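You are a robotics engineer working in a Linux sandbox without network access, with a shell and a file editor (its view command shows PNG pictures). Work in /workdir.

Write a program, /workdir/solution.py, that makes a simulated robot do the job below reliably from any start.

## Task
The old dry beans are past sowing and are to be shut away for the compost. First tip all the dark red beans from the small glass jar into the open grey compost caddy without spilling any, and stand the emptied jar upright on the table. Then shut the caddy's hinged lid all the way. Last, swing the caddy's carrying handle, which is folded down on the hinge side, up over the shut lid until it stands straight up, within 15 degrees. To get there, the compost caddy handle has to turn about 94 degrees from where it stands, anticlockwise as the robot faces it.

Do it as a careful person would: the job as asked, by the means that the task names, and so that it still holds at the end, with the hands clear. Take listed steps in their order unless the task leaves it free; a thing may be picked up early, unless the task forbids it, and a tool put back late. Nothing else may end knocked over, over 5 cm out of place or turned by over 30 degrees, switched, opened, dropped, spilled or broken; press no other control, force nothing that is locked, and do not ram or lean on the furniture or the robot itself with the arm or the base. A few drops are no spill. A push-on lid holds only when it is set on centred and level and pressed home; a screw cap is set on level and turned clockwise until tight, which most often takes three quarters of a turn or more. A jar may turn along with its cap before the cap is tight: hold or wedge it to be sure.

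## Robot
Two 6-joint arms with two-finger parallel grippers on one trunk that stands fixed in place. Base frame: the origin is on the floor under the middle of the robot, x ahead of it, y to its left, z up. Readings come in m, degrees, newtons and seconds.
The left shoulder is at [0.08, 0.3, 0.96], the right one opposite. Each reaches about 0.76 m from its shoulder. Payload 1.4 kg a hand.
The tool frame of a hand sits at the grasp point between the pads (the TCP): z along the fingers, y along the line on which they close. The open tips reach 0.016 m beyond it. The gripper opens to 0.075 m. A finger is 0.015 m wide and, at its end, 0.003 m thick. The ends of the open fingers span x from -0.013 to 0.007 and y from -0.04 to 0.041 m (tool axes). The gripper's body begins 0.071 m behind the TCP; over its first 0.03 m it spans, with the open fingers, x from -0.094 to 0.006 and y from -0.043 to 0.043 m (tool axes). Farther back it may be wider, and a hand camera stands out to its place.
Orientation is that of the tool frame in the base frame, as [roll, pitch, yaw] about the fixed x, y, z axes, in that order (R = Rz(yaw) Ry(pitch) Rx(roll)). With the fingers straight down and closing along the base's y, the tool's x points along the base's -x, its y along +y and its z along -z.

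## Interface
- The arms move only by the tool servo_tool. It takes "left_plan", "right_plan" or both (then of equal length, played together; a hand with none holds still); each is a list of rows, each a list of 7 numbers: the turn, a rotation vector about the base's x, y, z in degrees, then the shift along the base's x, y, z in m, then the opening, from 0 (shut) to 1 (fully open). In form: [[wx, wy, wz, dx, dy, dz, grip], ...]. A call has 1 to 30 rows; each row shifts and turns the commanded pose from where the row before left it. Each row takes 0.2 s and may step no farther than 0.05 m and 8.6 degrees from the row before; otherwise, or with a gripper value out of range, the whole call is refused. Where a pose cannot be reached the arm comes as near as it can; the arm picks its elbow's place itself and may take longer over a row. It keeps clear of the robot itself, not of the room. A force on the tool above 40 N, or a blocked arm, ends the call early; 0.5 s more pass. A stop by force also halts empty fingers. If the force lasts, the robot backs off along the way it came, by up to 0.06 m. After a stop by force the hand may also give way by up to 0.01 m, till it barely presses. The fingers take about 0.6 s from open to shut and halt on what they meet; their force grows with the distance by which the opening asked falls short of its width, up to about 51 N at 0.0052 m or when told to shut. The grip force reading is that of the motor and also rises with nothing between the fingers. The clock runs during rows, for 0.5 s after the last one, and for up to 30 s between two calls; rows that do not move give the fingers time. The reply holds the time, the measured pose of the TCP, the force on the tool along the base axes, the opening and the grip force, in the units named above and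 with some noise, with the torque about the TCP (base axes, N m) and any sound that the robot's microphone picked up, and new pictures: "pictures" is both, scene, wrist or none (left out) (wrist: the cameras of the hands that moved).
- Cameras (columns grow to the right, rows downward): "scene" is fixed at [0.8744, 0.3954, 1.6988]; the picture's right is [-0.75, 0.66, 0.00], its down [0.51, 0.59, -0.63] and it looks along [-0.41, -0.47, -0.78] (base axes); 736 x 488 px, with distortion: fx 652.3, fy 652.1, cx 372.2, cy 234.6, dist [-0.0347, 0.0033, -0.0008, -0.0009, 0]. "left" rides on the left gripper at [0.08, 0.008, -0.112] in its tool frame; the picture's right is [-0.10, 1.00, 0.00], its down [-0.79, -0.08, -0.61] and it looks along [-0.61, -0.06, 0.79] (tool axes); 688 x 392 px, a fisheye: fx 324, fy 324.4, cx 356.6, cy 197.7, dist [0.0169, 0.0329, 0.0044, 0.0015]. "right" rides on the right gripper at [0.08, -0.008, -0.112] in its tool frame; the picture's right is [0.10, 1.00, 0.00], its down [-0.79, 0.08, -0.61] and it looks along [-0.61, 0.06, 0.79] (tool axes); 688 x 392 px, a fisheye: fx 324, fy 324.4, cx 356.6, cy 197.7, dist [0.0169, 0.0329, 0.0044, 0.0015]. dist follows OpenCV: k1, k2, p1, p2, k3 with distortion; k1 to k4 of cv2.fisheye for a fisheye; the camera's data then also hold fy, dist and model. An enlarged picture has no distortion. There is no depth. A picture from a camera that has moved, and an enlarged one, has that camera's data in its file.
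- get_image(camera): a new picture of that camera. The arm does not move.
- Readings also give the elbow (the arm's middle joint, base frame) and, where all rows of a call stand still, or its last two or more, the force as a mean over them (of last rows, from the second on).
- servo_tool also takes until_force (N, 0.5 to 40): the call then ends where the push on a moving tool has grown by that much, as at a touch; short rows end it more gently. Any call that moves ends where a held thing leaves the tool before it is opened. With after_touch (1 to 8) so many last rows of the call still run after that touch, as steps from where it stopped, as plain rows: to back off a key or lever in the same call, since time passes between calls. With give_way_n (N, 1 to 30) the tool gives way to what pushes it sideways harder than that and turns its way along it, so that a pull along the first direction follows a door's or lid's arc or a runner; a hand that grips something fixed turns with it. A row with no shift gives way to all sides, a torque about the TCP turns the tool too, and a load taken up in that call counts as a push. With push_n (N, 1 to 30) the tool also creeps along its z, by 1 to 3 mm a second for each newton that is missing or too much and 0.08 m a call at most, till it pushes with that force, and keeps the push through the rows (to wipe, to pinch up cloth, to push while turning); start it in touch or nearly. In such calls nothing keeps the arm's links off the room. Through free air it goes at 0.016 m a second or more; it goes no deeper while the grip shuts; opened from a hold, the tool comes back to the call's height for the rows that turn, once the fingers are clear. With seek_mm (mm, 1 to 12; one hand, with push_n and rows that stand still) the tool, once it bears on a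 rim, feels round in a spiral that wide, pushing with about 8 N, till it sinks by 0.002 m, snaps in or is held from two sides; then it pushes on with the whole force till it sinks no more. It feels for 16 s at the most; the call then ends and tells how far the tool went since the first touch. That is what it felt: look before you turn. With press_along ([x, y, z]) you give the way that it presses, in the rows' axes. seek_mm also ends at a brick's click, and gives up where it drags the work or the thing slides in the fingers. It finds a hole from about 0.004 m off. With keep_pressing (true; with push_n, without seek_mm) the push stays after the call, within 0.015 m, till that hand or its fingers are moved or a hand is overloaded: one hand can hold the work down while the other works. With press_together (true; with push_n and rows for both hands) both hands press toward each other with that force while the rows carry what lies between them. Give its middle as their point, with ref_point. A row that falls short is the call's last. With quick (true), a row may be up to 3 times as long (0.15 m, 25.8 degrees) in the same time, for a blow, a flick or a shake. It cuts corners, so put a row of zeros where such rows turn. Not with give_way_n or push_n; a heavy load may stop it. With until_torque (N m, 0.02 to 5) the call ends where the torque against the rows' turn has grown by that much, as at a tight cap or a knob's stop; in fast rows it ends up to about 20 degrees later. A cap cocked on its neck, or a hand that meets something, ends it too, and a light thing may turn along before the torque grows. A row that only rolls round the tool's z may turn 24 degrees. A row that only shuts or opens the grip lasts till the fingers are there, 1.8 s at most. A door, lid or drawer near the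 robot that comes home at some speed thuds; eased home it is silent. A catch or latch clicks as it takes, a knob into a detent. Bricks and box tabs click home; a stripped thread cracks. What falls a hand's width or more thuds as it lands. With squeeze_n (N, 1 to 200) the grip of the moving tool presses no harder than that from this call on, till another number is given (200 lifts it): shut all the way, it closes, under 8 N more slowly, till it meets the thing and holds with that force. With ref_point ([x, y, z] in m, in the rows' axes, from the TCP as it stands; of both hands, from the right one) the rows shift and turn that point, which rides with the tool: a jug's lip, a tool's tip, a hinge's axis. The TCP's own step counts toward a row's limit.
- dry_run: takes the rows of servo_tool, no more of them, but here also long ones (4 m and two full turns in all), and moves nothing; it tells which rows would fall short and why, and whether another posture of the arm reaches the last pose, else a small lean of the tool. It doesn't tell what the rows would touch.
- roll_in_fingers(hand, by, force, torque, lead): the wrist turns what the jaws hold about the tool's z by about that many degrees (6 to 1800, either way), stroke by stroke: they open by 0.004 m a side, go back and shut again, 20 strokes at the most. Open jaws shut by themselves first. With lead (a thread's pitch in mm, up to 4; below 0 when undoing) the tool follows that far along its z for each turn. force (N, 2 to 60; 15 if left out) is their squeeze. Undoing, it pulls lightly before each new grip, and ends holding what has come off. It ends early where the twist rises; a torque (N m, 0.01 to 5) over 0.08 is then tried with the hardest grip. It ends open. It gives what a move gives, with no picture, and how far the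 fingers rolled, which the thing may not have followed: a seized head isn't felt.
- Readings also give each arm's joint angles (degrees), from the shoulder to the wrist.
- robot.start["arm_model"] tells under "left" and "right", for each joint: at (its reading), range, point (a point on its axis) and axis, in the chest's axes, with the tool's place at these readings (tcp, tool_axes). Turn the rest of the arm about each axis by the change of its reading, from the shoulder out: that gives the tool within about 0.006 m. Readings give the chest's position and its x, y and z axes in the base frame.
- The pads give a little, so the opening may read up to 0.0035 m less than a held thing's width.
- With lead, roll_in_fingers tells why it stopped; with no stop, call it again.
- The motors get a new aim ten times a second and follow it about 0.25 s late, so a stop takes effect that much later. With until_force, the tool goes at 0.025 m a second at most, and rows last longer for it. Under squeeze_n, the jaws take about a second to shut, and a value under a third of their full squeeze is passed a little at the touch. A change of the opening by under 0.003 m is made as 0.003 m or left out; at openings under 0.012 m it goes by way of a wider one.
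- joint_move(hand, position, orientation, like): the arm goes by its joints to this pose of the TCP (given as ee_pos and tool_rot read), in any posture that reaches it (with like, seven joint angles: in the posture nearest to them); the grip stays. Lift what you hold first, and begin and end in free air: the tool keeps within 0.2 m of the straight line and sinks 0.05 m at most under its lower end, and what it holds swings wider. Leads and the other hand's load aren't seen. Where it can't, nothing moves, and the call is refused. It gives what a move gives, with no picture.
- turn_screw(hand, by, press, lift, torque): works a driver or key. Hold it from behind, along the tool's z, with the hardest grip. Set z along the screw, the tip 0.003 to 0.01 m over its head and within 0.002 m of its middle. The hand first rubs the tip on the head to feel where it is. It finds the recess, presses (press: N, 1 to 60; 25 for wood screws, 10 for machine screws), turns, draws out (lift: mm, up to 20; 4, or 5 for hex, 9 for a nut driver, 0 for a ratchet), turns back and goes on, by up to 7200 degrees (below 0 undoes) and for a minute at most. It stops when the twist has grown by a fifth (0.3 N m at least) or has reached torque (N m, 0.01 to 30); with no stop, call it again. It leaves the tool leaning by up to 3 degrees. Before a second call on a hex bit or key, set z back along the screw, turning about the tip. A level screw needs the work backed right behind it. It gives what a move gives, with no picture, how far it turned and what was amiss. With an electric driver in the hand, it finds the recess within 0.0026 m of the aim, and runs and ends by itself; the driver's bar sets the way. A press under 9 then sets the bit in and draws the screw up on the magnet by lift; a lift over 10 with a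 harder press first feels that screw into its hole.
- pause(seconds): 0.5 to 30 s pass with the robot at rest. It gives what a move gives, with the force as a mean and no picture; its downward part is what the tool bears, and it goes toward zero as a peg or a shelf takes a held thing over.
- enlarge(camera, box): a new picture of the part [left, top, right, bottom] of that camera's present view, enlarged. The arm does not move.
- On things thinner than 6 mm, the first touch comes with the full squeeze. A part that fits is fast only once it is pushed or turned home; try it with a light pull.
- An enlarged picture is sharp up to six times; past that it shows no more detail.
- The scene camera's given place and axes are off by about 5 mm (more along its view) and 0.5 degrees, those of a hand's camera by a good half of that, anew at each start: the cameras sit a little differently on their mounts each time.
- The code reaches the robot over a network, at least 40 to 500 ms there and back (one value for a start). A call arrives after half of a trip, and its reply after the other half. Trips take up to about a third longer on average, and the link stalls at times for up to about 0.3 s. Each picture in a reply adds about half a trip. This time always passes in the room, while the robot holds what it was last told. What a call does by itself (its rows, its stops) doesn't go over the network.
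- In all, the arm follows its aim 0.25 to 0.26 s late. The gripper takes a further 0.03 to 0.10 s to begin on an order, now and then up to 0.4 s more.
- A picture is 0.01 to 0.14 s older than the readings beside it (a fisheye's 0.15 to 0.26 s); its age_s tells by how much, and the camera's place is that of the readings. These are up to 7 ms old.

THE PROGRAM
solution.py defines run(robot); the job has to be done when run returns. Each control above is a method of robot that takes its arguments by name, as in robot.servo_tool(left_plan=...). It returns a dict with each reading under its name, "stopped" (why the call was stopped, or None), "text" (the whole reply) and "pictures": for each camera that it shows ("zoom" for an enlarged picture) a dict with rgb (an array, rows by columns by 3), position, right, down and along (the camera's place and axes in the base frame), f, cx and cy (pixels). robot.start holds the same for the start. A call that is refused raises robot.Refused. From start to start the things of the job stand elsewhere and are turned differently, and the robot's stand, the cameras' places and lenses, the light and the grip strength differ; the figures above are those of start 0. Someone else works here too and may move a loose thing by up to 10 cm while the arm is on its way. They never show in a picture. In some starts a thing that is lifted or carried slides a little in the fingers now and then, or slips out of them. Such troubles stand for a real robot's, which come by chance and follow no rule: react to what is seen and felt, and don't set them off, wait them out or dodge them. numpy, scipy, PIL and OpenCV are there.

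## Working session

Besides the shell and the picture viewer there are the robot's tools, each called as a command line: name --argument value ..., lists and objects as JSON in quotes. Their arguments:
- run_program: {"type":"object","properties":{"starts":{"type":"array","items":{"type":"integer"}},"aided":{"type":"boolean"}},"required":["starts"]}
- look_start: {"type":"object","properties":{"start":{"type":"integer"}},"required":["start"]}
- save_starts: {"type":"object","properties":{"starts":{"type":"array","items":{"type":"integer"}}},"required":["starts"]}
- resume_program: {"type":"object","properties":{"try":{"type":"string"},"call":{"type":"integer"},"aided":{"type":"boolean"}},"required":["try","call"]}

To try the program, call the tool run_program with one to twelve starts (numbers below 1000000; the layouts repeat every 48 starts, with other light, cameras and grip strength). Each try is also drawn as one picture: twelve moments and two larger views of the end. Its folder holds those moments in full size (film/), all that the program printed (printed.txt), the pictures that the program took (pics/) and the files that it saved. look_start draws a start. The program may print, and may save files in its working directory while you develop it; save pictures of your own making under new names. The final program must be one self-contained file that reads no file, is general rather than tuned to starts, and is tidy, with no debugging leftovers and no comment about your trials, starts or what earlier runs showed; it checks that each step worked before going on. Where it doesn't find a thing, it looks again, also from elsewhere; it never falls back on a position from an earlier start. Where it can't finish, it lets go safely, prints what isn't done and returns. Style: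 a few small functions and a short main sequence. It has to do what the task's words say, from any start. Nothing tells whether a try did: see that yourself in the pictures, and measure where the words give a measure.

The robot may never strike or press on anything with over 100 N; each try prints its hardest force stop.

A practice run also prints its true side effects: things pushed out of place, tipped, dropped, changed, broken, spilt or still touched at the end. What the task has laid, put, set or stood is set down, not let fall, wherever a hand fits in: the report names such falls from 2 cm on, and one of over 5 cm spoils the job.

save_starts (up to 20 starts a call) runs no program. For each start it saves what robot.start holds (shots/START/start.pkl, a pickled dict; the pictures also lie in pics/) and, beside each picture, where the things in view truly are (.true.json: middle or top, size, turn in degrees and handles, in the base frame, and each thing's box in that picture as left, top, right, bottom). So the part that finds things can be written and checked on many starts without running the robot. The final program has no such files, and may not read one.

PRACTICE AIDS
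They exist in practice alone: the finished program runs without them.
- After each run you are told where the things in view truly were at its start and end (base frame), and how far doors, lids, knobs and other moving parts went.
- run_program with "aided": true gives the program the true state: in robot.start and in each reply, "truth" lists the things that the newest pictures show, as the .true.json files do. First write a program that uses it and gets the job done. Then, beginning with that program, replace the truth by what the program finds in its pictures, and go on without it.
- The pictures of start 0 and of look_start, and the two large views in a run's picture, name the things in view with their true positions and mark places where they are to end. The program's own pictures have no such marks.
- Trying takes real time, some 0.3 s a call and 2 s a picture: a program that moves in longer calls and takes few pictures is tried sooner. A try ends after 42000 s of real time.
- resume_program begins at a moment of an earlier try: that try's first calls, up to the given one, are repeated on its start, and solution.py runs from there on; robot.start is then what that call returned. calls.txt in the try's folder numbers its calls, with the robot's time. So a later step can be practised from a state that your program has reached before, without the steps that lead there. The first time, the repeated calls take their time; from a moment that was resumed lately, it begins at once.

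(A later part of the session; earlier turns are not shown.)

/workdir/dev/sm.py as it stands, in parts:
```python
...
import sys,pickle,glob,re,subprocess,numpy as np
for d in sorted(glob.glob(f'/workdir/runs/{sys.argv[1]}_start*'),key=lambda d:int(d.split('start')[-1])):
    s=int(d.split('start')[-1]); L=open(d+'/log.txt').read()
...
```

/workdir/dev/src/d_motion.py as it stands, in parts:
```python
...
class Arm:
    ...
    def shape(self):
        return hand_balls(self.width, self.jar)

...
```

run_program --starts '[1109,1112,1113,1114,1115,1116,1117,1118,1119,1120,1121,1122]'

```text
start 1109: the program ran to its end; ended at 241 s after 91 calls; force stops 0; side effects: none; picture: runs/045_start1109/film.png
truly, at the start (base frame, m): jar of bean seeds middle [0.665, -0.083, 0.783], turned 155.0 degrees; compost caddy middle [0.458, 0.184, 0.834], turned 35.0 degrees; patio table top [0.647, 0.173, 0.74], turned -45.0 degrees; compost caddy lid middle [0.384, 0.292, 1.019], turned to 108.0 degrees (shut 0.0, open 108.0); compost caddy handle middle [0.405, 0.262, 0.893], turned to -94.0 degrees (shut -94.0, open 94.0); sponge middle [0.081, 0.456, 0.756]; watering can middle [0.262, 0.601, 0.846], turned 135.0 degrees; garden trowel middle [0.577, 0.428, 0.755], turned -37.0 degrees; leaf stalk middle [0.579, 0.61, 1.02], turned to -0.0 degrees (shut 0.0, open 60.0); elephant ear bulb middle [0.373, 0.788, 0.789], turned 115.0 degrees; elephant ear plant middle [0.707, 0.523, 0.898], turned -45.0 degrees; grey clay pot middle [0.707, 0.524, 0.812], turned -45.0 degrees
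truly, at the end (base frame, m): jar of bean seeds middle [0.674, -0.078, 0.783], turned 151.0 degrees; compost caddy middle [0.459, 0.185, 0.834], turned 35.0 degrees; patio table top [0.647, 0.173, 0.74], turned -45.0 degrees; compost caddy lid middle [0.46, 0.184, 0.935], turned to -0.0 degrees (shut 0.0, open 108.0); compost caddy handle middle [0.46, 0.184, 0.994], turned to 0.8 degrees (shut -94.0, open 94.0); watering can middle [0.262, 0.601, 0.846], turned 135.0 degrees; leaf stalk middle [0.579, 0.61, 1.02], turned to -0.0 degrees (shut 0.0, open 60.0); sponge middle [0.081, 0.456, 0.756]
truly, parts that move: compost caddy lid turns from 0 (shut) to 108 (open) degrees: 108 at the start, -0 to 108 on the way, -0 at the end; compost caddy handle turns from -94 (shut) to 94 (open) degrees: -94 at the start, -94 to 0.8 on the way, 0.8 at the end; leaf stalk turns from 0 (shut) to 60 (open) degrees: -0 at the start, -0 to -0 on the way, -0 at the end; leaf stalk turns from 0 (shut) to 60 (open) degrees: -0 at the start, -0 to -0 on the way, -0 at the end; leaf stalk turns from 0 (shut) to 60 (open) degrees: -0 at the start, -0 to -0 on the way, -0 at the end

start 1112: the program ran to its end; ended at 239 s after 92 calls; force stops 0; side effects: none; picture: runs/045_start1112/film.png
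truly, at the start (base frame, m): jar of bean seeds middle [0.604, -0.233, 0.783], turned -80.0 degrees; compost caddy middle [0.554, 0.038, 0.834], turned 169.0 degrees; patio table top [0.682, 0.138, 0.74], turned -45.0 degrees; compost caddy lid middle [0.528, -0.09, 1.019], turned to 108.0 degrees (shut 0.0, open 108.0); compost caddy handle middle [0.535, -0.054, 0.893], turned to -94.0 degrees (shut -94.0, open 94.0); garden trowel middle [0.612, 0.393, 0.755], turned -37.0 degrees; watering can middle [0.297, 0.566, 0.846], turned 135.0 degrees; sponge middle [0.117, 0.421, 0.756]; leaf stalk middle [0.615, 0.575, 1.02], turned to -0.0 degrees (shut 0.0, open 60.0); elephant ear plant middle [0.743, 0.488, 0.898], turned -45.0 degrees; grey clay pot middle [0.742, 0.488, 0.812], turned -45.0 degrees
truly, at the end (base frame, m): jar of bean seeds middle [0.616, -0.229, 0.783], turned -68.0 degrees; compost caddy middle [0.554, 0.038, 0.834], turned 168.0 degrees; patio table top [0.682, 0.138, 0.74], turned -45.0 degrees; compost caddy lid middle [0.554, 0.039, 0.935], turned to -0.0 degrees (shut 0.0, open 108.0); compost caddy handle middle [0.553, 0.032, 0.994], turned to -3.7 degrees (shut -94.0, open 94.0); watering can middle [0.297, 0.566, 0.846], turned 135.0 degrees; sponge middle [0.117, 0.421, 0.756]; leaf stalk middle [0.615, 0.575, 1.02], turned to -0.0 degrees (shut 0.0, open 60.0)
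truly, parts that move: compost caddy lid turns from 0 (shut) to 108 (open) degrees: 108 at the start, -0 to 108 on the way, -0 at the end; compost caddy handle turns from -94 (shut) to 94 (open) degrees: -94 at the start, -94 to -3.7 on the way, -3.7 at the end; leaf stalk turns from 0 (shut) to 60 (open) degrees: -0 at the start, -0 to -0 on the way, -0 at the end; leaf stalk turns from 0 (shut) to 60 (open) degrees: -0 at the start, -0 to -0 on the way, -0 at the end; leaf stalk turns from 0 (shut) to 60 (open) degrees: 0 at the start, 0 to 0 on the way, 0 at the end

start 1113: the program ran to its end; ended at 234 s after 96 calls; force stops 0; side effects: none; picture: runs/045_start1113/film.png
truly, at the start (base frame, m): jar of bean seeds middle [0.77, -0.131, 0.783], turned 122.0 degrees; compost caddy middle [0.54, 0.037, 0.834], turned 50.0 degrees; compost caddy lid middle [0.439, 0.12, 1.019], turned to 108.0 degrees (shut 0.0, open 108.0); compost caddy handle middle [0.468, 0.097, 0.893], turned to -94.0 degrees (shut -94.0, open 94.0); garden trowel middle [0.612, 0.393, 0.755], turned -37.0 degrees; watering can middle [0.297, 0.566, 0.846], turned 135.0 degrees; sponge middle [0.117, 0.421, 0.756]; leaf stalk middle [0.615, 0.575, 1.02], turned to -0.0 degrees (shut 0.0, open 60.0); elephant ear plant middle [0.743, 0.488, 0.898], turned -45.0 degrees; grey clay pot middle [0.742, 0.488, 0.812], turned -45.0 degrees
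truly, at the end (base frame, m): jar of bean seeds middle [0.774, -0.132, 0.783], turned 120.0 degrees; compost caddy middle [0.542, 0.039, 0.834], turned 50.0 degrees; compost caddy lid middle [0.542, 0.038, 0.935], turned to -0.0 degrees (shut 0.0, open 108.0); compost caddy handle middle [0.54, 0.041, 0.994], turned to -1.7 degrees (shut -94.0, open 94.0); watering can middle [0.297, 0.566, 0.846], turned 135.0 degrees; sponge middle [0.117, 0.421, 0.756]; leaf stalk middle [0.615, 0.575, 1.02], turned to -0.0 degrees (shut 0.0, open 60.0)
truly, parts that move: compost caddy lid turns from 0 (shut) to 108 (open) degrees: 108 at the start, -0 to 108 on the way, -0 at the end; compost caddy handle turns from -94 (shut) to 94 (open) degrees: -94 at the start, -94 to -1.7 on the way, -1.7 at the end; leaf stalk turns from 0 (shut) to 60 (open) degrees: -0 at the start, -0 to -0 on the way, -0 at the end

start 1114: the program ran to its end; ended at 286 s after 128 calls; force stops 0; side effects: none; picture: runs/045_start1114/film.png
truly, at the start (base frame, m): jar of bean seeds middle [0.804, -0.183, 0.783], turned 42.0 degrees; compost caddy middle [0.57, 0.05, 0.834], turned -128.0 degrees; compost caddy lid middle [0.672, -0.031, 1.019], turned to 108.0 degrees (shut 0.0, open 108.0); compost caddy handle middle [0.643, -0.009, 0.893], turned to -94.0 degrees (shut -94.0, open 94.0); garden trowel middle [0.647, 0.358, 0.755], turned -37.0 degrees; watering can middle [0.332, 0.53, 0.846], turned 135.0 degrees; sponge middle [0.152, 0.385, 0.756]; leaf stalk middle [0.65, 0.54, 1.02], turned to -0.0 degrees (shut 0.0, open 60.0); elephant ear plant middle [0.778, 0.452, 0.898], turned -45.0 degrees; grey clay pot middle [0.777, 0.453, 0.812],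 turned -45.0 degrees; elephant ear bulb middle [0.443, 0.717, 0.789], turned 115.0 degrees
truly, at the end (base frame, m): jar of bean seeds middle [0.766, -0.19, 0.783], turned 42.0 degrees; compost caddy middle [0.57, 0.05, 0.834], turned -128.0 degrees; compost caddy lid middle [0.569, 0.05, 0.935], turned to -0.0 degrees (shut 0.0, open 108.0); compost caddy handle middle [0.569, 0.05, 0.994], turned to 0.7 degrees (shut -94.0, open 94.0); watering can middle [0.332, 0.53, 0.846], turned 135.0 degrees; sponge middle [0.152, 0.385, 0.756]; leaf stalk middle [0.65, 0.54, 1.02], turned to -0.0 degrees (shut 0.0, open 60.0)
truly, parts that move: compost caddy lid turns from 0 (shut) to 108 (open) degrees: 108 at the start, -0 to 108 on the way, -0 at the end; compost caddy handle turns from -94 (shut) to 94 (open) degrees: -94 at the start, -94 to 0.7 on the way, 0.7 at the end; leaf stalk turns from 0 (shut) to 60 (open) degrees: -0 at the start, -0 to -0 on the way, -0 at the end

start 1115: the program ran to its end; ended at 280 s after 124 calls; force stops 0; side effects: none; picture: runs/045_start1115/film.png
truly, at the start (base frame, m): jar of bean seeds middle [0.75, 0.001, 0.783], turned 148.0 degrees; compost caddy middle [0.579, 0.181, 0.834], turned -163.0 degrees; patio table top [0.718, 0.173, 0.74], turned -45.0 degrees; compost caddy lid middle [0.617, 0.056, 1.019], turned to 108.0 degrees (shut 0.0, open 108.0); compost caddy handle middle [0.606, 0.091, 0.893], turned to -94.0 degrees (shut -94.0, open 94.0); garden trowel middle [0.647, 0.428, 0.755], turned -37.0 degrees; sponge middle [0.152, 0.456, 0.756]; watering can middle [0.332, 0.601, 0.846], turned 135.0 degrees; leaf stalk middle [0.65, 0.61, 1.02], turned to -0.0 degrees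 (shut 0.0, open 60.0); elephant ear plant middle [0.778, 0.523, 0.898], turned -45.0 degrees; grey clay pot middle [0.777, 0.524, 0.812], turned -45.0 degrees
truly, at the end (base frame, m): jar of bean seeds middle [0.705, -0.008, 0.783], turned 136.0 degrees; compost caddy middle [0.579, 0.181, 0.834], turned -163.0 degrees; patio table top [0.718, 0.173, 0.74], turned -45.0 degrees; compost caddy lid middle [0.579, 0.182, 0.935], turned to -0.0 degrees (shut 0.0, open 108.0); compost caddy handle middle [0.58, 0.178, 0.994], turned to -1.9 degrees (shut -94.0, open 94.0); watering can middle [0.332, 0.601, 0.846], turned 135.0 degrees; sponge middle [0.152, 0.456, 0.756]
truly, parts that move: compost caddy lid turns from 0 (shut) to 108 (open) degrees: 108 at the start, -0 to 108 on the way, -0 at the end; compost caddy handle turns from -94 (shut) to 94 (open) degrees: -94 at the start, -94 to -1.9 on the way, -1.9 at the end; leaf stalk turns from 0 (shut) to 60 (open) degrees: -0 at the start, -0 to -0 on the way, -0 at the end; leaf stalk turns from 0 (shut) to 60 (open) degrees: 0 at the start, 0 to 0 on the way, 0 at the end; leaf stalk turns from 0 (shut) to 60 (open) degrees: -0 at the start, -0 to -0 on the way, -0 at the end; leaf stalk turns from 0 (shut) to 60 (open) degrees: -0 at the start, -0 to -0 on the way, -0 at the end

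start 1116: the program ran to its end; ended at 266 s after 125 calls; force stops 0; side effects: none; picture: runs/045_start1116/film.png
truly, at the start (base frame, m): jar of bean seeds middle [0.576, -0.137, 0.783], turned 58.0 degrees; compost caddy middle [0.481, 0.035, 0.834], turned -135.0 degrees; patio table top [0.682, 0.138, 0.74], turned -45.0 degrees; compost caddy lid middle [0.574, -0.057, 1.019], turned to 108.0 degrees (shut 0.0, open 108.0); compost caddy handle middle [0.548, -0.031, 0.893], turned to -94.0 degrees (shut -94.0, open 94.0); garden trowel middle [0.612, 0.393, 0.755], turned -37.0 degrees; watering can middle [0.297, 0.566, 0.846], turned 135.0 degrees; sponge middle [0.117, 0.421, 0.756]; leaf stalk middle [0.615, 0.575, 1.02], turned to -0.0 degrees (shut 0.0, open 60.0); elephant ear plant middle [0.743, 0.488, 0.898], turned -45.0 degrees; grey clay pot middle [0.742, 0.488, 0.812], turned -45.0 degrees
truly, at the end (base frame, m): jar of bean seeds middle [0.58, -0.154, 0.783], turned 55.0 degrees; compost caddy middle [0.483, 0.037, 0.834], turned -135.0 degrees; patio table top [0.682, 0.138, 0.74], turned -45.0 degrees; compost caddy lid middle [0.482, 0.037, 0.935], turned to -0.0 degrees (shut 0.0, open 108.0); compost caddy handle middle [0.482, 0.037, 0.994], turned to 0.7 degrees (shut -94.0, open 94.0); watering can middle [0.297, 0.566, 0.846], turned 135.0 degrees; sponge middle [0.117, 0.421, 0.756]; leaf stalk middle [0.615, 0.575, 1.02], turned to -0.0 degrees (shut 0.0, open 60.0)
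truly, parts that move: compost caddy lid turns from 0 (shut) to 108 (open) degrees: 108 at the start, -0 to 108 on the way, -0 at the end; compost caddy handle turns from -94 (shut) to 94 (open) degrees: -94 at the start, -94 to 0.7 on the way, 0.7 at the end; leaf stalk turns from 0 (shut) to 60 (open) degrees: -0 at the start, -0 to -0 on the way, -0 at the end
empty_jar: the right arm stopped in row 5 (right hand): the held thing left the tool; the commanded pose is now the measured one

start 1117: the program ran to its end; ended at 290 s after 129 calls; force stops 0; side effects: none; picture: runs/045_start1117/film.png
truly, at the start (base frame, m): jar of bean seeds middle [0.432, -0.3, 0.783], turned -50.0 degrees; compost caddy middle [0.562, 0.171, 0.834], turned 161.0 degrees; compost caddy lid middle [0.52, 0.048, 1.019], turned to 108.0 degrees (shut 0.0, open 108.0); compost caddy handle middle [0.531, 0.083, 0.893], turned to -94.0 degrees (shut -94.0, open 94.0); green mixing tub middle [0.51, -0.55, 0.776], turned -90.0 degrees; soil scoop middle [0.68, -0.32, 0.761], turned -80.0 degrees; sponge middle [0.48, 0.615, 0.756]; monstera plant label middle [0.77, -0.34, 0.741], turned -86.0 degrees; garden trowel middle [0.811, 0.245, 0.755], turned -82.0 degrees; money tree plant label middle [0.805, -0.34, 0.741], turned -91.0 degrees
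truly, at the end (base frame, m): jar of bean seeds middle [0.433, -0.282, 0.783], turned -59.0 degrees; compost caddy middle [0.562, 0.171, 0.834], turned 161.0 degrees; patio table top [0.68, 0.015, 0.74], turned -90.0 degrees; compost caddy lid middle [0.563, 0.172, 0.935], turned to -0.0 degrees (shut 0.0, open 108.0); compost caddy handle middle [0.562, 0.172, 0.994], turned to 0.6 degrees (shut -94.0, open 94.0)
truly, parts that move: compost caddy lid turns from 0 (shut) to 108 (open) degrees: 108 at the start, -0 to 108 on the way, -0 at the end; compost caddy handle turns from -94 (shut) to 94 (open) degrees: -94 at the start, -94 to 0.6 on the way, 0.6 at the end; leaf stalk turns from 0 (shut) to 60 (open) degrees: -0 at the start, -0 to -0 on the way, -0 at the end; leaf stalk turns from 0 (shut) to 60 (open) degrees: 0 at the start, 0 to 0 on the way, 0 at the end; leaf stalk turns from 0 (shut) to 60 (open) degrees: -0 at the start, -0 to -0 on the way, -0 at the end
empty_jar: the left arm stopped in row 5 (left hand): the held thing left the tool; the commanded pose is now the measured one

start 1118: the program ran to its end; ended at 295 s after 125 calls; force stops 0; side effects: none; picture: runs/045_start1118/film.png
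truly, at the start (base frame, m): jar of bean seeds middle [0.683, -0.103, 0.783], turned 72.0 degrees; compost caddy middle [0.63, 0.081, 0.834], turned -140.0 degrees; patio table top [0.682, 0.138, 0.74], turned -45.0 degrees; compost caddy lid middle [0.714, -0.019, 1.019], turned to 108.0 degrees (shut 0.0, open 108.0); compost caddy handle middle [0.69, 0.01, 0.893], turned to -94.0 degrees (shut -94.0, open 94.0); garden trowel middle [0.612, 0.393, 0.755], turned -37.0 degrees; watering can middle [0.297, 0.566, 0.846], turned 135.0 degrees; sponge middle [0.117, 0.421, 0.756]; leaf stalk middle [0.615, 0.575, 1.02], turned to -0.0 degrees (shut 0.0, open 60.0); elephant ear plant middle [0.743, 0.488, 0.898], turned -45.0 degrees; grey clay pot middle [0.742, 0.488, 0.812], turned -45.0 degrees
truly, at the end (base frame, m): jar of bean seeds middle [0.686, -0.147, 0.783], turned 48.0 degrees; compost caddy middle [0.63, 0.082, 0.834], turned -140.0 degrees; compost caddy lid middle [0.629, 0.082, 0.935], turned to -0.0 degrees (shut 0.0, open 108.0); compost caddy handle middle [0.632, 0.079, 0.994], turned to -2.0 degrees (shut -94.0, open 94.0); watering can middle [0.297, 0.566, 0.846], turned 135.0 degrees; sponge middle [0.117, 0.421, 0.756]; leaf stalk middle [0.615, 0.575, 1.02], turned to -0.0 degrees (shut 0.0, open 60.0)
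truly, parts that move: compost caddy lid turns from 0 (shut) to 108 (open) degrees: 108 at the start, -0 to 108 on the way, -0 at the end; compost caddy handle turns from -94 (shut) to 94 (open) degrees: -94 at the start, -94 to -2 on the way, -2 at the end; leaf stalk turns from 0 (shut) to 60 (open) degrees: -0 at the start, -0 to -0 on the way, -0 at the end; leaf stalk turns from 0 (shut) to 60 (open) degrees: -0 at the start, -0 to -0 on the way, -0 at the end; leaf stalk turns from 0 (shut) to 60 (open) degrees: -0 at the start, -0 to -0 on the way, -0 at the end; leaf stalk turns from 0 (shut) to 60 (open) degrees: 0 at the start, 0 to 0 on the way, 0 at the end

start 1119: the program ran to its end; ended at 216 s after 89 calls; force stops 0; side effects: none; picture: runs/045_start1119/film.png
truly, at the start (base frame, m): jar of bean seeds middle [0.617, -0.208, 0.783], turned -80.0 degrees; compost caddy middle [0.533, 0.165, 0.834], turned -55.0 degrees; patio table top [0.682, 0.138, 0.74], turned -45.0 degrees; compost caddy lid middle [0.64, 0.239, 1.019], turned to 108.0 degrees (shut 0.0, open 108.0); compost caddy handle middle [0.61, 0.218, 0.893], turned to -94.0 degrees (shut -94.0, open 94.0); sponge middle [0.117, 0.421, 0.756]; watering can middle [0.297, 0.566, 0.846], turned 135.0 degrees; garden trowel middle [0.612, 0.393, 0.755], turned -37.0 degrees; leaf stalk middle [0.615, 0.575, 1.02], turned to -0.0 degrees (shut 0.0, open 60.0)
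truly, at the end (base frame, m): jar of bean seeds middle [0.619, -0.207, 0.783], turned -86.0 degrees; compost caddy middle [0.534, 0.165, 0.834], turned -56.0 degrees; patio table top [0.682, 0.138, 0.74], turned -45.0 degrees; compost caddy lid middle [0.533, 0.164, 0.935], turned to -0.0 degrees (shut 0.0, open 108.0); compost caddy handle middle [0.533, 0.164, 0.994], turned to 0.6 degrees (shut -94.0, open 94.0); watering can middle [0.297, 0.566, 0.846], turned 135.0 degrees; sponge middle [0.117, 0.421, 0.756]; leaf stalk middle [0.615, 0.575, 1.02], turned to -0.0 degrees (shut 0.0, open 60.0)
truly, parts that move: compost caddy lid turns from 0 (shut) to 108 (open) degrees: 108 at the start, -0 to 108 on the way, -0 at the end; compost caddy handle turns from -94 (shut) to 94 (open) degrees: -94 at the start, -94 to 0.6 on the way, 0.6 at the end; leaf stalk turns from 0 (shut) to 60 (open) degrees: -0 at the start, -0 to -0 on the way, -0 at the end; leaf stalk turns from 0 (shut) to 60 (open) degrees: -0 at the start, -0 to -0 on the way, -0 at the end; leaf stalk turns from 0 (shut) to 60 (open) degrees: 0 at the start, 0 to 0 on the way, 0 at the end; leaf stalk turns from 0 (shut) to 60 (open) degrees: -0 at the start, -0 to -0 on the way, -0 at the end; pail handle turns from 104 (shut) to 0 (open) degrees: 104 at the start, 104 to 104 on the way, 104 at the end; leaf stalk turns from 0 (shut) to 60 (open) degrees: -0 at the start, -0 to -0 on the way, -0 at the end

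start 1120: the program ran to its end; ended at 225 s after 96 calls; force stops 0; side effects: none; picture: runs/045_start1120/film.png
truly, at the start (base frame, m): jar of bean seeds middle [0.694, -0.133, 0.783], turned -103.0 degrees; compost caddy middle [0.506, 0.011, 0.834], turned 28.0 degrees; patio table top [0.682, 0.138, 0.74], turned -45.0 degrees; compost caddy lid middle [0.444, 0.126, 1.019], turned to 108.0 degrees (shut 0.0, open 108.0); compost caddy handle middle [0.462, 0.094, 0.893], turned to -94.0 degrees (shut -94.0, open 94.0); garden trowel middle [0.612, 0.393, 0.755], turned -37.0 degrees; watering can middle [0.297, 0.566, 0.846], turned 135.0 degrees; sponge middle [0.117, 0.421, 0.756]; leaf stalk middle [0.615, 0.575, 1.02], turned to -0.0 degrees (shut 0.0, open 60.0); elephant ear plant middle [0.743, 0.488, 0.898], turned -45.0 degrees; grey clay pot middle [0.742, 0.488, 0.812], turned -45.0 degrees
truly, at the end (base frame, m): jar of bean seeds middle [0.697, -0.134, 0.783], turned -107.0 degrees; compost caddy middle [0.506, 0.011, 0.834], turned 28.0 degrees; patio table top [0.682, 0.138, 0.74], turned -45.0 degrees; compost caddy lid middle [0.507, 0.01, 0.935], turned to -0.0 degrees (shut 0.0, open 108.0); compost caddy handle middle [0.507, 0.01, 0.994], turned to 0.9 degrees (shut -94.0, open 94.0); watering can middle [0.297, 0.566, 0.846], turned 135.0 degrees; sponge middle [0.117, 0.421, 0.756]; leaf stalk middle [0.615, 0.575, 1.02], turned to -0.0 degrees (shut 0.0, open 60.0)
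truly, parts that move: compost caddy lid turns from 0 (shut) to 108 (open) degrees: 108 at the start, -0 to 108 on the way, -0 at the end; compost caddy handle turns from -94 (shut) to 94 (open) degrees: -94 at the start, -94 to 0.9 on the way, 0.9 at the end; leaf stalk turns from 0 (shut) to 60 (open) degrees: -0 at the start, -0 to -0 on the way, -0 at the end

start 1121: the program ran to its end; ended at 226 s after 91 calls; force stops 0; side effects: none; picture: runs/045_start1121/film.png
truly, at the start (base frame, m): jar of bean seeds middle [0.655, -0.235, 0.783], turned -30.0 degrees; compost caddy middle [0.5, -0.019, 0.834], turned 19.0 degrees; patio table top [0.647, 0.173, 0.74], turned -45.0 degrees; compost caddy lid middle [0.457, 0.104, 1.019], turned to 108.0 degrees (shut 0.0, open 108.0); compost caddy handle middle [0.469, 0.069, 0.893], turned to -94.0 degrees (shut -94.0, open 94.0); garden trowel middle [0.577, 0.428, 0.755], turned -37.0 degrees; watering can middle [0.262, 0.601, 0.846], turned 135.0 degrees; sponge middle [0.081, 0.456, 0.756]; leaf stalk middle [0.579, 0.61, 1.02], turned to -0.0 degrees (shut 0.0, open 60.0); elephant ear plant middle [0.707, 0.523, 0.898], turned -45.0 degrees; grey clay pot middle [0.707, 0.524, 0.812], turned -45.0 degrees
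truly, at the end (base frame, m): jar of bean seeds middle [0.661, -0.232, 0.783], turned -26.0 degrees; compost caddy middle [0.5, -0.019, 0.834], turned 19.0 degrees; patio table top [0.647, 0.173, 0.74], turned -45.0 degrees; compost caddy lid middle [0.5, -0.02, 0.935], turned to -0.0 degrees (shut 0.0, open 108.0); compost caddy handle middle [0.5, -0.02, 0.994], turned to 0.3 degrees (shut -94.0, open 94.0); watering can middle [0.262, 0.601, 0.846], turned 135.0 degrees; leaf stalk middle [0.579, 0.61, 1.02], turned to -0.0 degrees (shut 0.0, open 60.0); sponge middle [0.081, 0.456, 0.756]
truly, parts that move: compost caddy lid turns from 0 (shut) to 108 (open) degrees: 108 at the start, -0 to 108 on the way, -0 at the end; compost caddy handle turns from -94 (shut) to 94 (open) degrees: -94 at the start, -94 to 0.3 on the way, 0.3 at the end; leaf stalk turns from 0 (shut) to 60 (open) degrees: -0 at the start, -0 to -0 on the way, -0 at the end

start 1122: the program ran to its end; ended at 304 s after 130 calls; force stops 0; side effects: none; picture: runs/045_start1122/film.png
truly, at the start (base frame, m): jar of bean seeds middle [0.715, 0.002, 0.783], turned 41.0 degrees; compost caddy middle [0.508, 0.083, 0.834], turned -41.0 degrees; patio table top [0.753, 0.209, 0.74], turned -45.0 degrees; compost caddy lid middle [0.594, 0.18, 1.019], turned to 108.0 degrees (shut 0.0, open 108.0); compost caddy handle middle [0.57, 0.153, 0.893], turned to -94.0 degrees (shut -94.0, open 94.0); sponge middle [0.187, 0.491, 0.756]; watering can middle [0.368, 0.636, 0.846], turned 135.0 degrees; garden trowel middle [0.683, 0.464, 0.755], turned -37.0 degrees
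truly, at the end (base frame, m): jar of bean seeds middle [0.7, -0.032, 0.783], turned 36.0 degrees; compost caddy middle [0.508, 0.083, 0.834], turned -41.0 degrees; patio table top [0.753, 0.209, 0.74], turned -45.0 degrees; compost caddy lid middle [0.508, 0.082, 0.935], turned to -0.0 degrees (shut 0.0, open 108.0); compost caddy handle middle [0.508, 0.081, 0.994], turned to 0.8 degrees (shut -94.0, open 94.0); sponge middle [0.187, 0.491, 0.756]; watering can middle [0.368, 0.636, 0.846], turned 135.0 degrees
truly, parts that move: compost caddy lid turns from 0 (shut) to 108 (open) degrees: 108 at the start, -0 to 108 on the way, -0 at the end; compost caddy handle turns from -94 (shut) to 94 (open) degrees: -94 at the start, -94 to 0.8 on the way, 0.8 at the end; leaf stalk turns from 0 (shut) to 60 (open) degrees: -0 at the start, -0 to -0 on the way, -0 at the end; leaf stalk turns from 0 (shut) to 60 (open) degrees: 0 at the start, 0 to 0 on the way, 0 at the end; leaf stalk turns from 0 (shut) to 60 (open) degrees: -0 at the start, -0 to -0 on the way, -0 at the end; leaf stalk turns from 0 (shut) to 60 (open) degrees: -0 at the start, -0 to -0 on the way, -0 at the end
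```

```bash
cd /workdir; cmp solution.py dev/main.py && echo same; cmp solution.py runs/045_start1116/solution.py && echo same_as_run; wc -c dev/skip.txt dev/tweak.py; ls runs/045_start1116 runs/045_start1116/film runs/045_start1116/pics; cat runs/045_start11*/printed.txt
```

```text
same
same_as_run
0 dev/skip.txt
0 dev/tweak.py
0 total
runs/045_start1116:
calls.txt
film
film.png
pics
printed.txt
solution.py

runs/045_start1116/film:
00_0s.png
01_24s.png
02_44s.png
03_61s.png
04_78s.png
05_101s.png
06_137s.png
07_163s.png
08_181s.png
09_199s.png
10_229s.png
11_266s.png

runs/045_start1116/pics:
000_left.json
000_left.png
000_right.json
000_right.png
000_scene.json
000_scene.png
007_scene.json
007_scene.png
012_scene.json
012_scene.png
013_right.json
013_right.png
019_right.json
019_right.png
022_right.json
022_right.png
024_right.json
024_right.png
030_right.json
030_right.png
037_scene.json
037_scene.png
041_scene.json
041_scene.png
042_right.json
042_right.png
047_right.json
047_right.png
049_right.json
049_right.png
052_right.json
052_right.png
060_right.json
060_right.png
065_right.json
065_right.png
071_scene.json
071_scene.png
072_right.json
072_right.png
086_right.json
086_right.png
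101_right.json
101_right.png
102_scene.json
102_scene.png
103_scene.json
103_scene.png
108_scene.json
108_scene.png
110_scene.json
110_scene.png
111_scene.json
111_scene.png
118_scene.json
118_scene.png
126_scene.json
126_scene.png
131_scene.json
131_scene.png
132_right.json
132_right.png
134_right.json
134_right.png
137_right.json
137_right.png
144_scene.json
144_scene.png
145_zoom.json
145_zoom.png
150_scene.json
150_scene.png
151_zoom.json
151_zoom.png
empty_jar: the right arm stopped in row 5 (right hand): the held thing left the tool; the commanded pose is now the measured one
empty_jar: the left arm stopped in row 5 (left hand): the held thing left the tool; the commanded pose is now the measured one
```

View /workdir/runs/045_start1116/film.png

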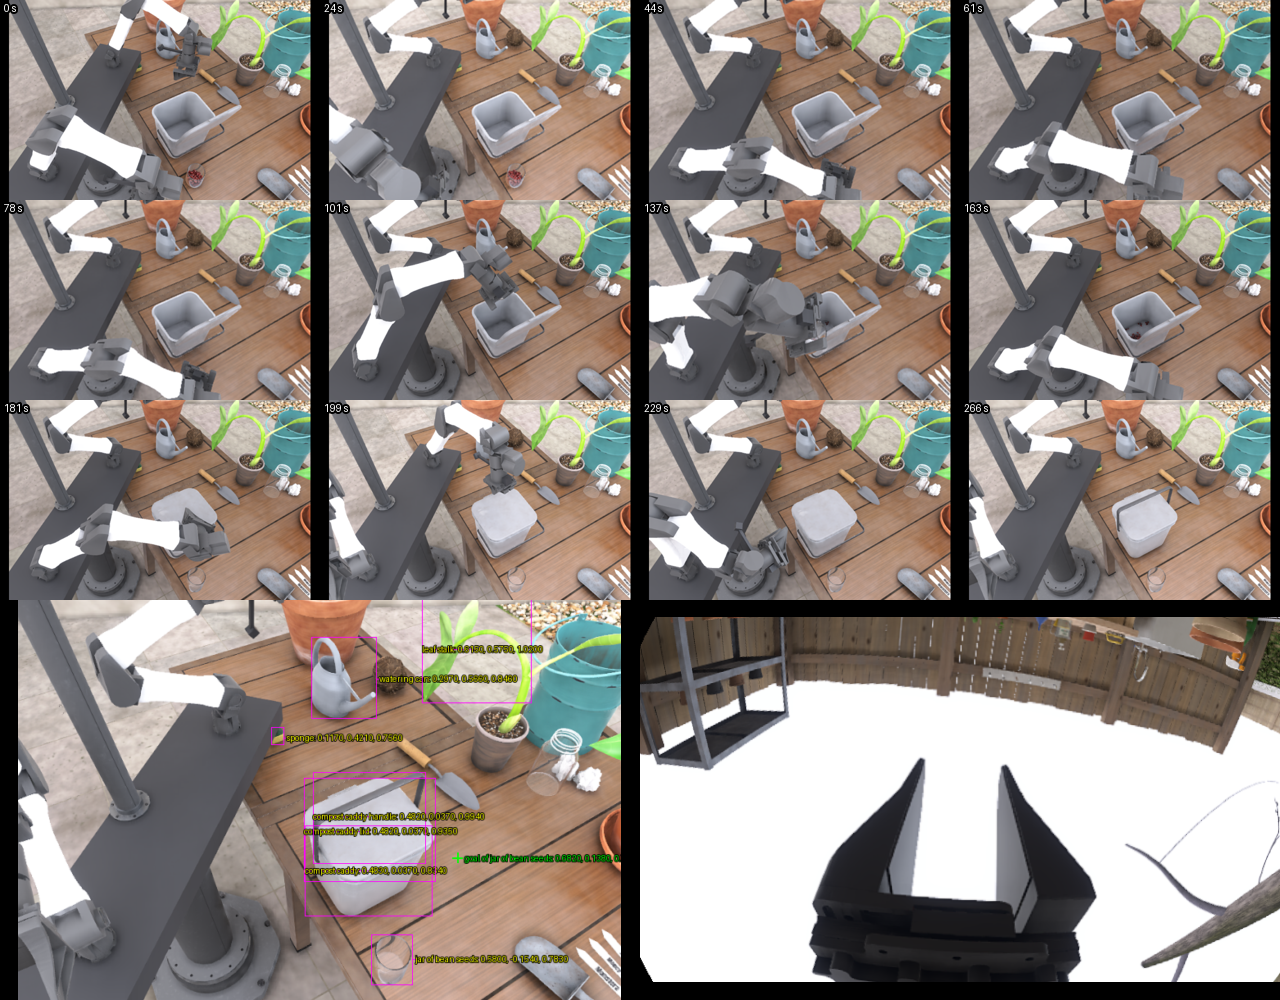

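```bash
cd /workdir; cat > dev/ends.py <<'EOF'
"""contact sheet of the last film frame of every try of a batch: ends.py 045"""
import sys,glob,cv2,numpy as np
ims=[]
for d in sorted(glob.glob(f'/workdir/runs/{sys.argv[1]}_start*'),key=lambda d:int(d.split('start')[-1])):
    im=cv2.resize(cv2.imread(sorted(glob.glob(d+'/film/*.png'))[-1]),(640,424),interpolation=cv2.INTER_AREA)
    cv2.putText(im,d.split('start')[-1],(6,24),0,.8,(0,255,255),2); ims.append(im)
ims+=[ims[0]*0]*(-len(ims)%3)
cv2.imwrite(f'/tmp/ends_{sys.argv[1]}.png',np.vstack([np.hstack(ims[i:i+3]) for i in range(0,len(ims),3)]))
EOF
python dev/ends.py 045
```

```text
(no output)
```

View /tmp/ends_045.png

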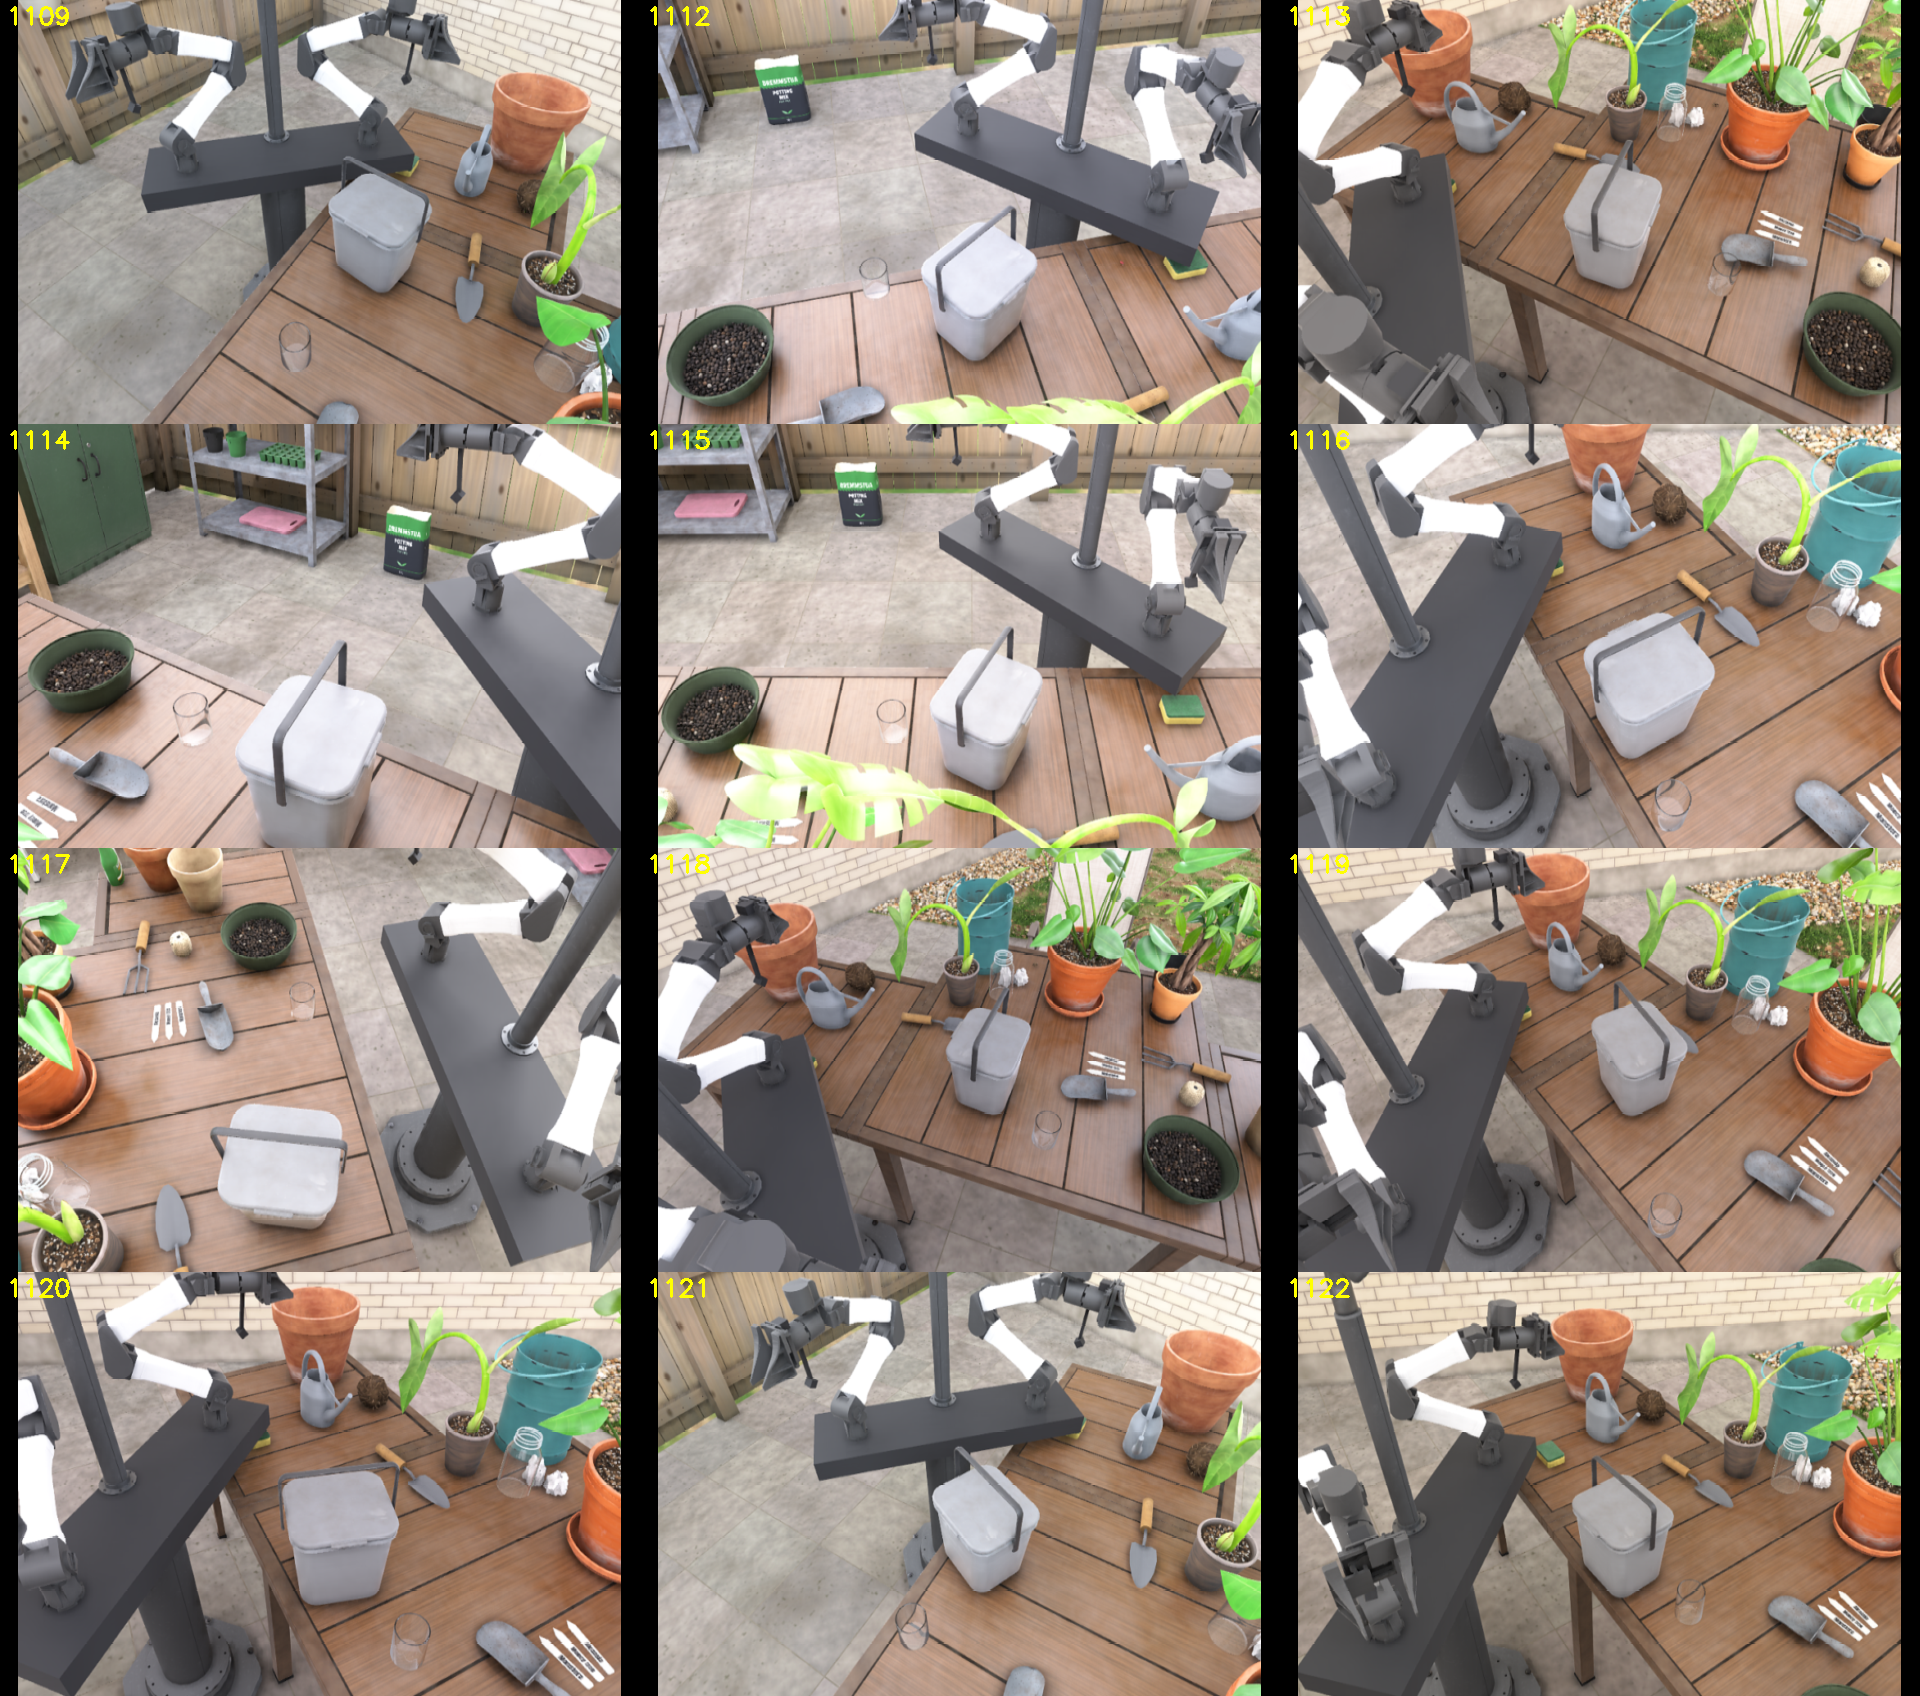

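```bash
cd /workdir; python - <<'EOF'
import cv2,glob,numpy as np
f=sorted(glob.glob('runs/045_start1112/film/*.png'))
a,b=cv2.imread(f[0]),cv2.imread(f[-1]); print(a.shape)
s=a.shape[1]/640; x,y=int((1121-640)*s),int(262*a.shape[0]/424)
c=lambda im:cv2.resize(im[y-50:y+50,x-70:x+70],None,fx=4,fy=4,interpolation=cv2.INTER_CUBIC)
cv2.imwrite('/tmp/speck.png',np.hstack([c(a),c(b)]))
EOF
```

```text
(400, 640, 3)
```

View /tmp/speck.png

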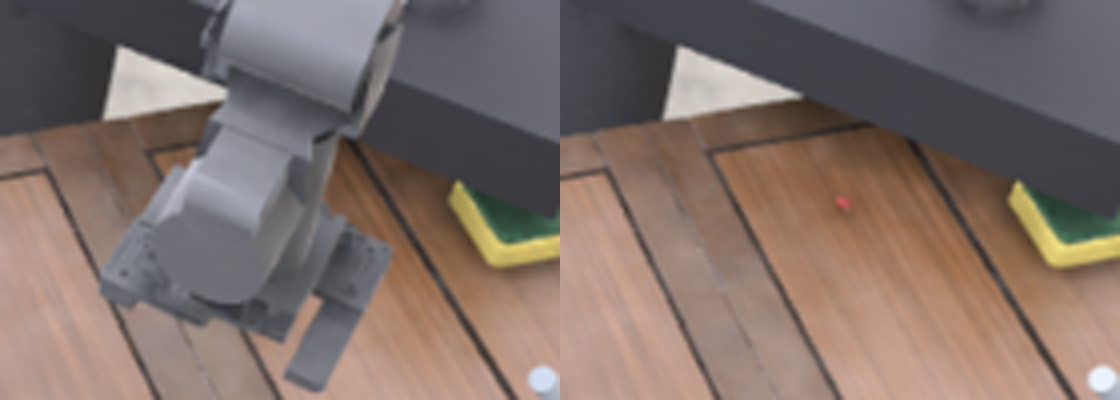

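```bash
cd /workdir; python - <<'EOF'
import cv2,glob,numpy as np
f=sorted(glob.glob('runs/045_start1112/film/*.png'))
x,y=481,247
o=[]
for n in f:
    im=cv2.resize(cv2.imread(n)[y-35:y+35,x-50:x+50],None,fx=3,fy=3,interpolation=cv2.INTER_CUBIC)
    cv2.putText(im,n.split('_')[-1][:-4],(4,18),0,.6,(0,255,255),2); o.append(im)
cv2.imwrite('/tmp/speck2.png',np.vstack([np.hstack(o[i:i+4]) for i in (0,4,8)]))
EOF
ls runs/045_start1112/pics/*.png | xargs -n1 basename | tr '\n' ' '; cat runs/045_start1112/calls.txt | sed -n 1,70p | tr '\n' ';'
```

```text
000_left.png 000_right.png 000_scene.png 007_scene.png 011_scene.png 012_right.png 017_right.png 020_right.png 023_right.png 028_right.png 032_right.png 037_scene.png 038_right.png 055_right.png 069_right.png 070_scene.png 071_scene.png 075_scene.png 077_scene.png 078_scene.png 084_scene.png 093_scene.png 098_scene.png 099_left.png 101_left.png 103_left.png 110_scene.png 111_zoom.png 116_scene.png 117_zoom.png 1 10.6 s servo_tool;2 11.6 s joint_move;3 17.1 s servo_tool;4 18.1 s joint_move;5 18.3 s get_image;6 20.8 s servo_tool;7 25.8 s servo_tool;8 26.0 s get_image;9 27.0 s get_image;10 32.8 s servo_tool;11 34.1 s servo_tool;12 35.3 s servo_tool;13 35.5 s get_image;14 38.0 s servo_tool;15 38.3 s get_image;16 40.5 s servo_tool;17 41.7 s servo_tool;18 41.9 s get_image;19 43.3 s servo_tool;20 44.9 s servo_tool;21 46.2 s servo_tool;22 46.4 s get_image;23 49.7 s servo_tool;24 51.5 s servo_tool;25 51.7 s get_image;26 62.3 s servo_tool;27 68.7 s servo_tool;28 69.0 s get_image;29 70.3 s get_image;30 75.0 s servo_tool;31 80.5 s servo_tool;32 86.7 s servo_tool;33 92.6 s servo_tool;34 94.5 s servo_tool;35 98.6 s servo_tool;36 102.5 s servo_tool;37 108.9 s servo_tool;38 114.6 s servo_tool;39 114.8 s get_image;40 116.9 s servo_tool;41 118.0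 s servo_tool;42 121.8 s servo_tool;43 123.3 s servo_tool;44 124.4 s servo_tool;45 125.7 s servo_tool;46 128.4 s servo_tool;47 130.6 s servo_tool;48 132.2 s servo_tool;49 135.6 s servo_tool;50 135.8 s get_image;51 136.4 s get_image;52 137.3 s get_image;53 140.6 s servo_tool;54 146.3 s servo_tool;55 146.5 s get_image;56 150.8 s servo_tool;57 151.1 s get_image;58 152.0 s get_image;59 159.5 s servo_tool;60 160.5 s joint_move;61 162.2 s servo_tool;62 168.6 s servo_tool;63 168.8 s get_image;64 171.7 s servo_tool;65 172.8 s servo_tool;66 174.0 s servo_tool;67 175.1 s servo_tool;68 178.3 s servo_tool;69 184.3 s servo_tool;70 185.3 s joint_move;
```

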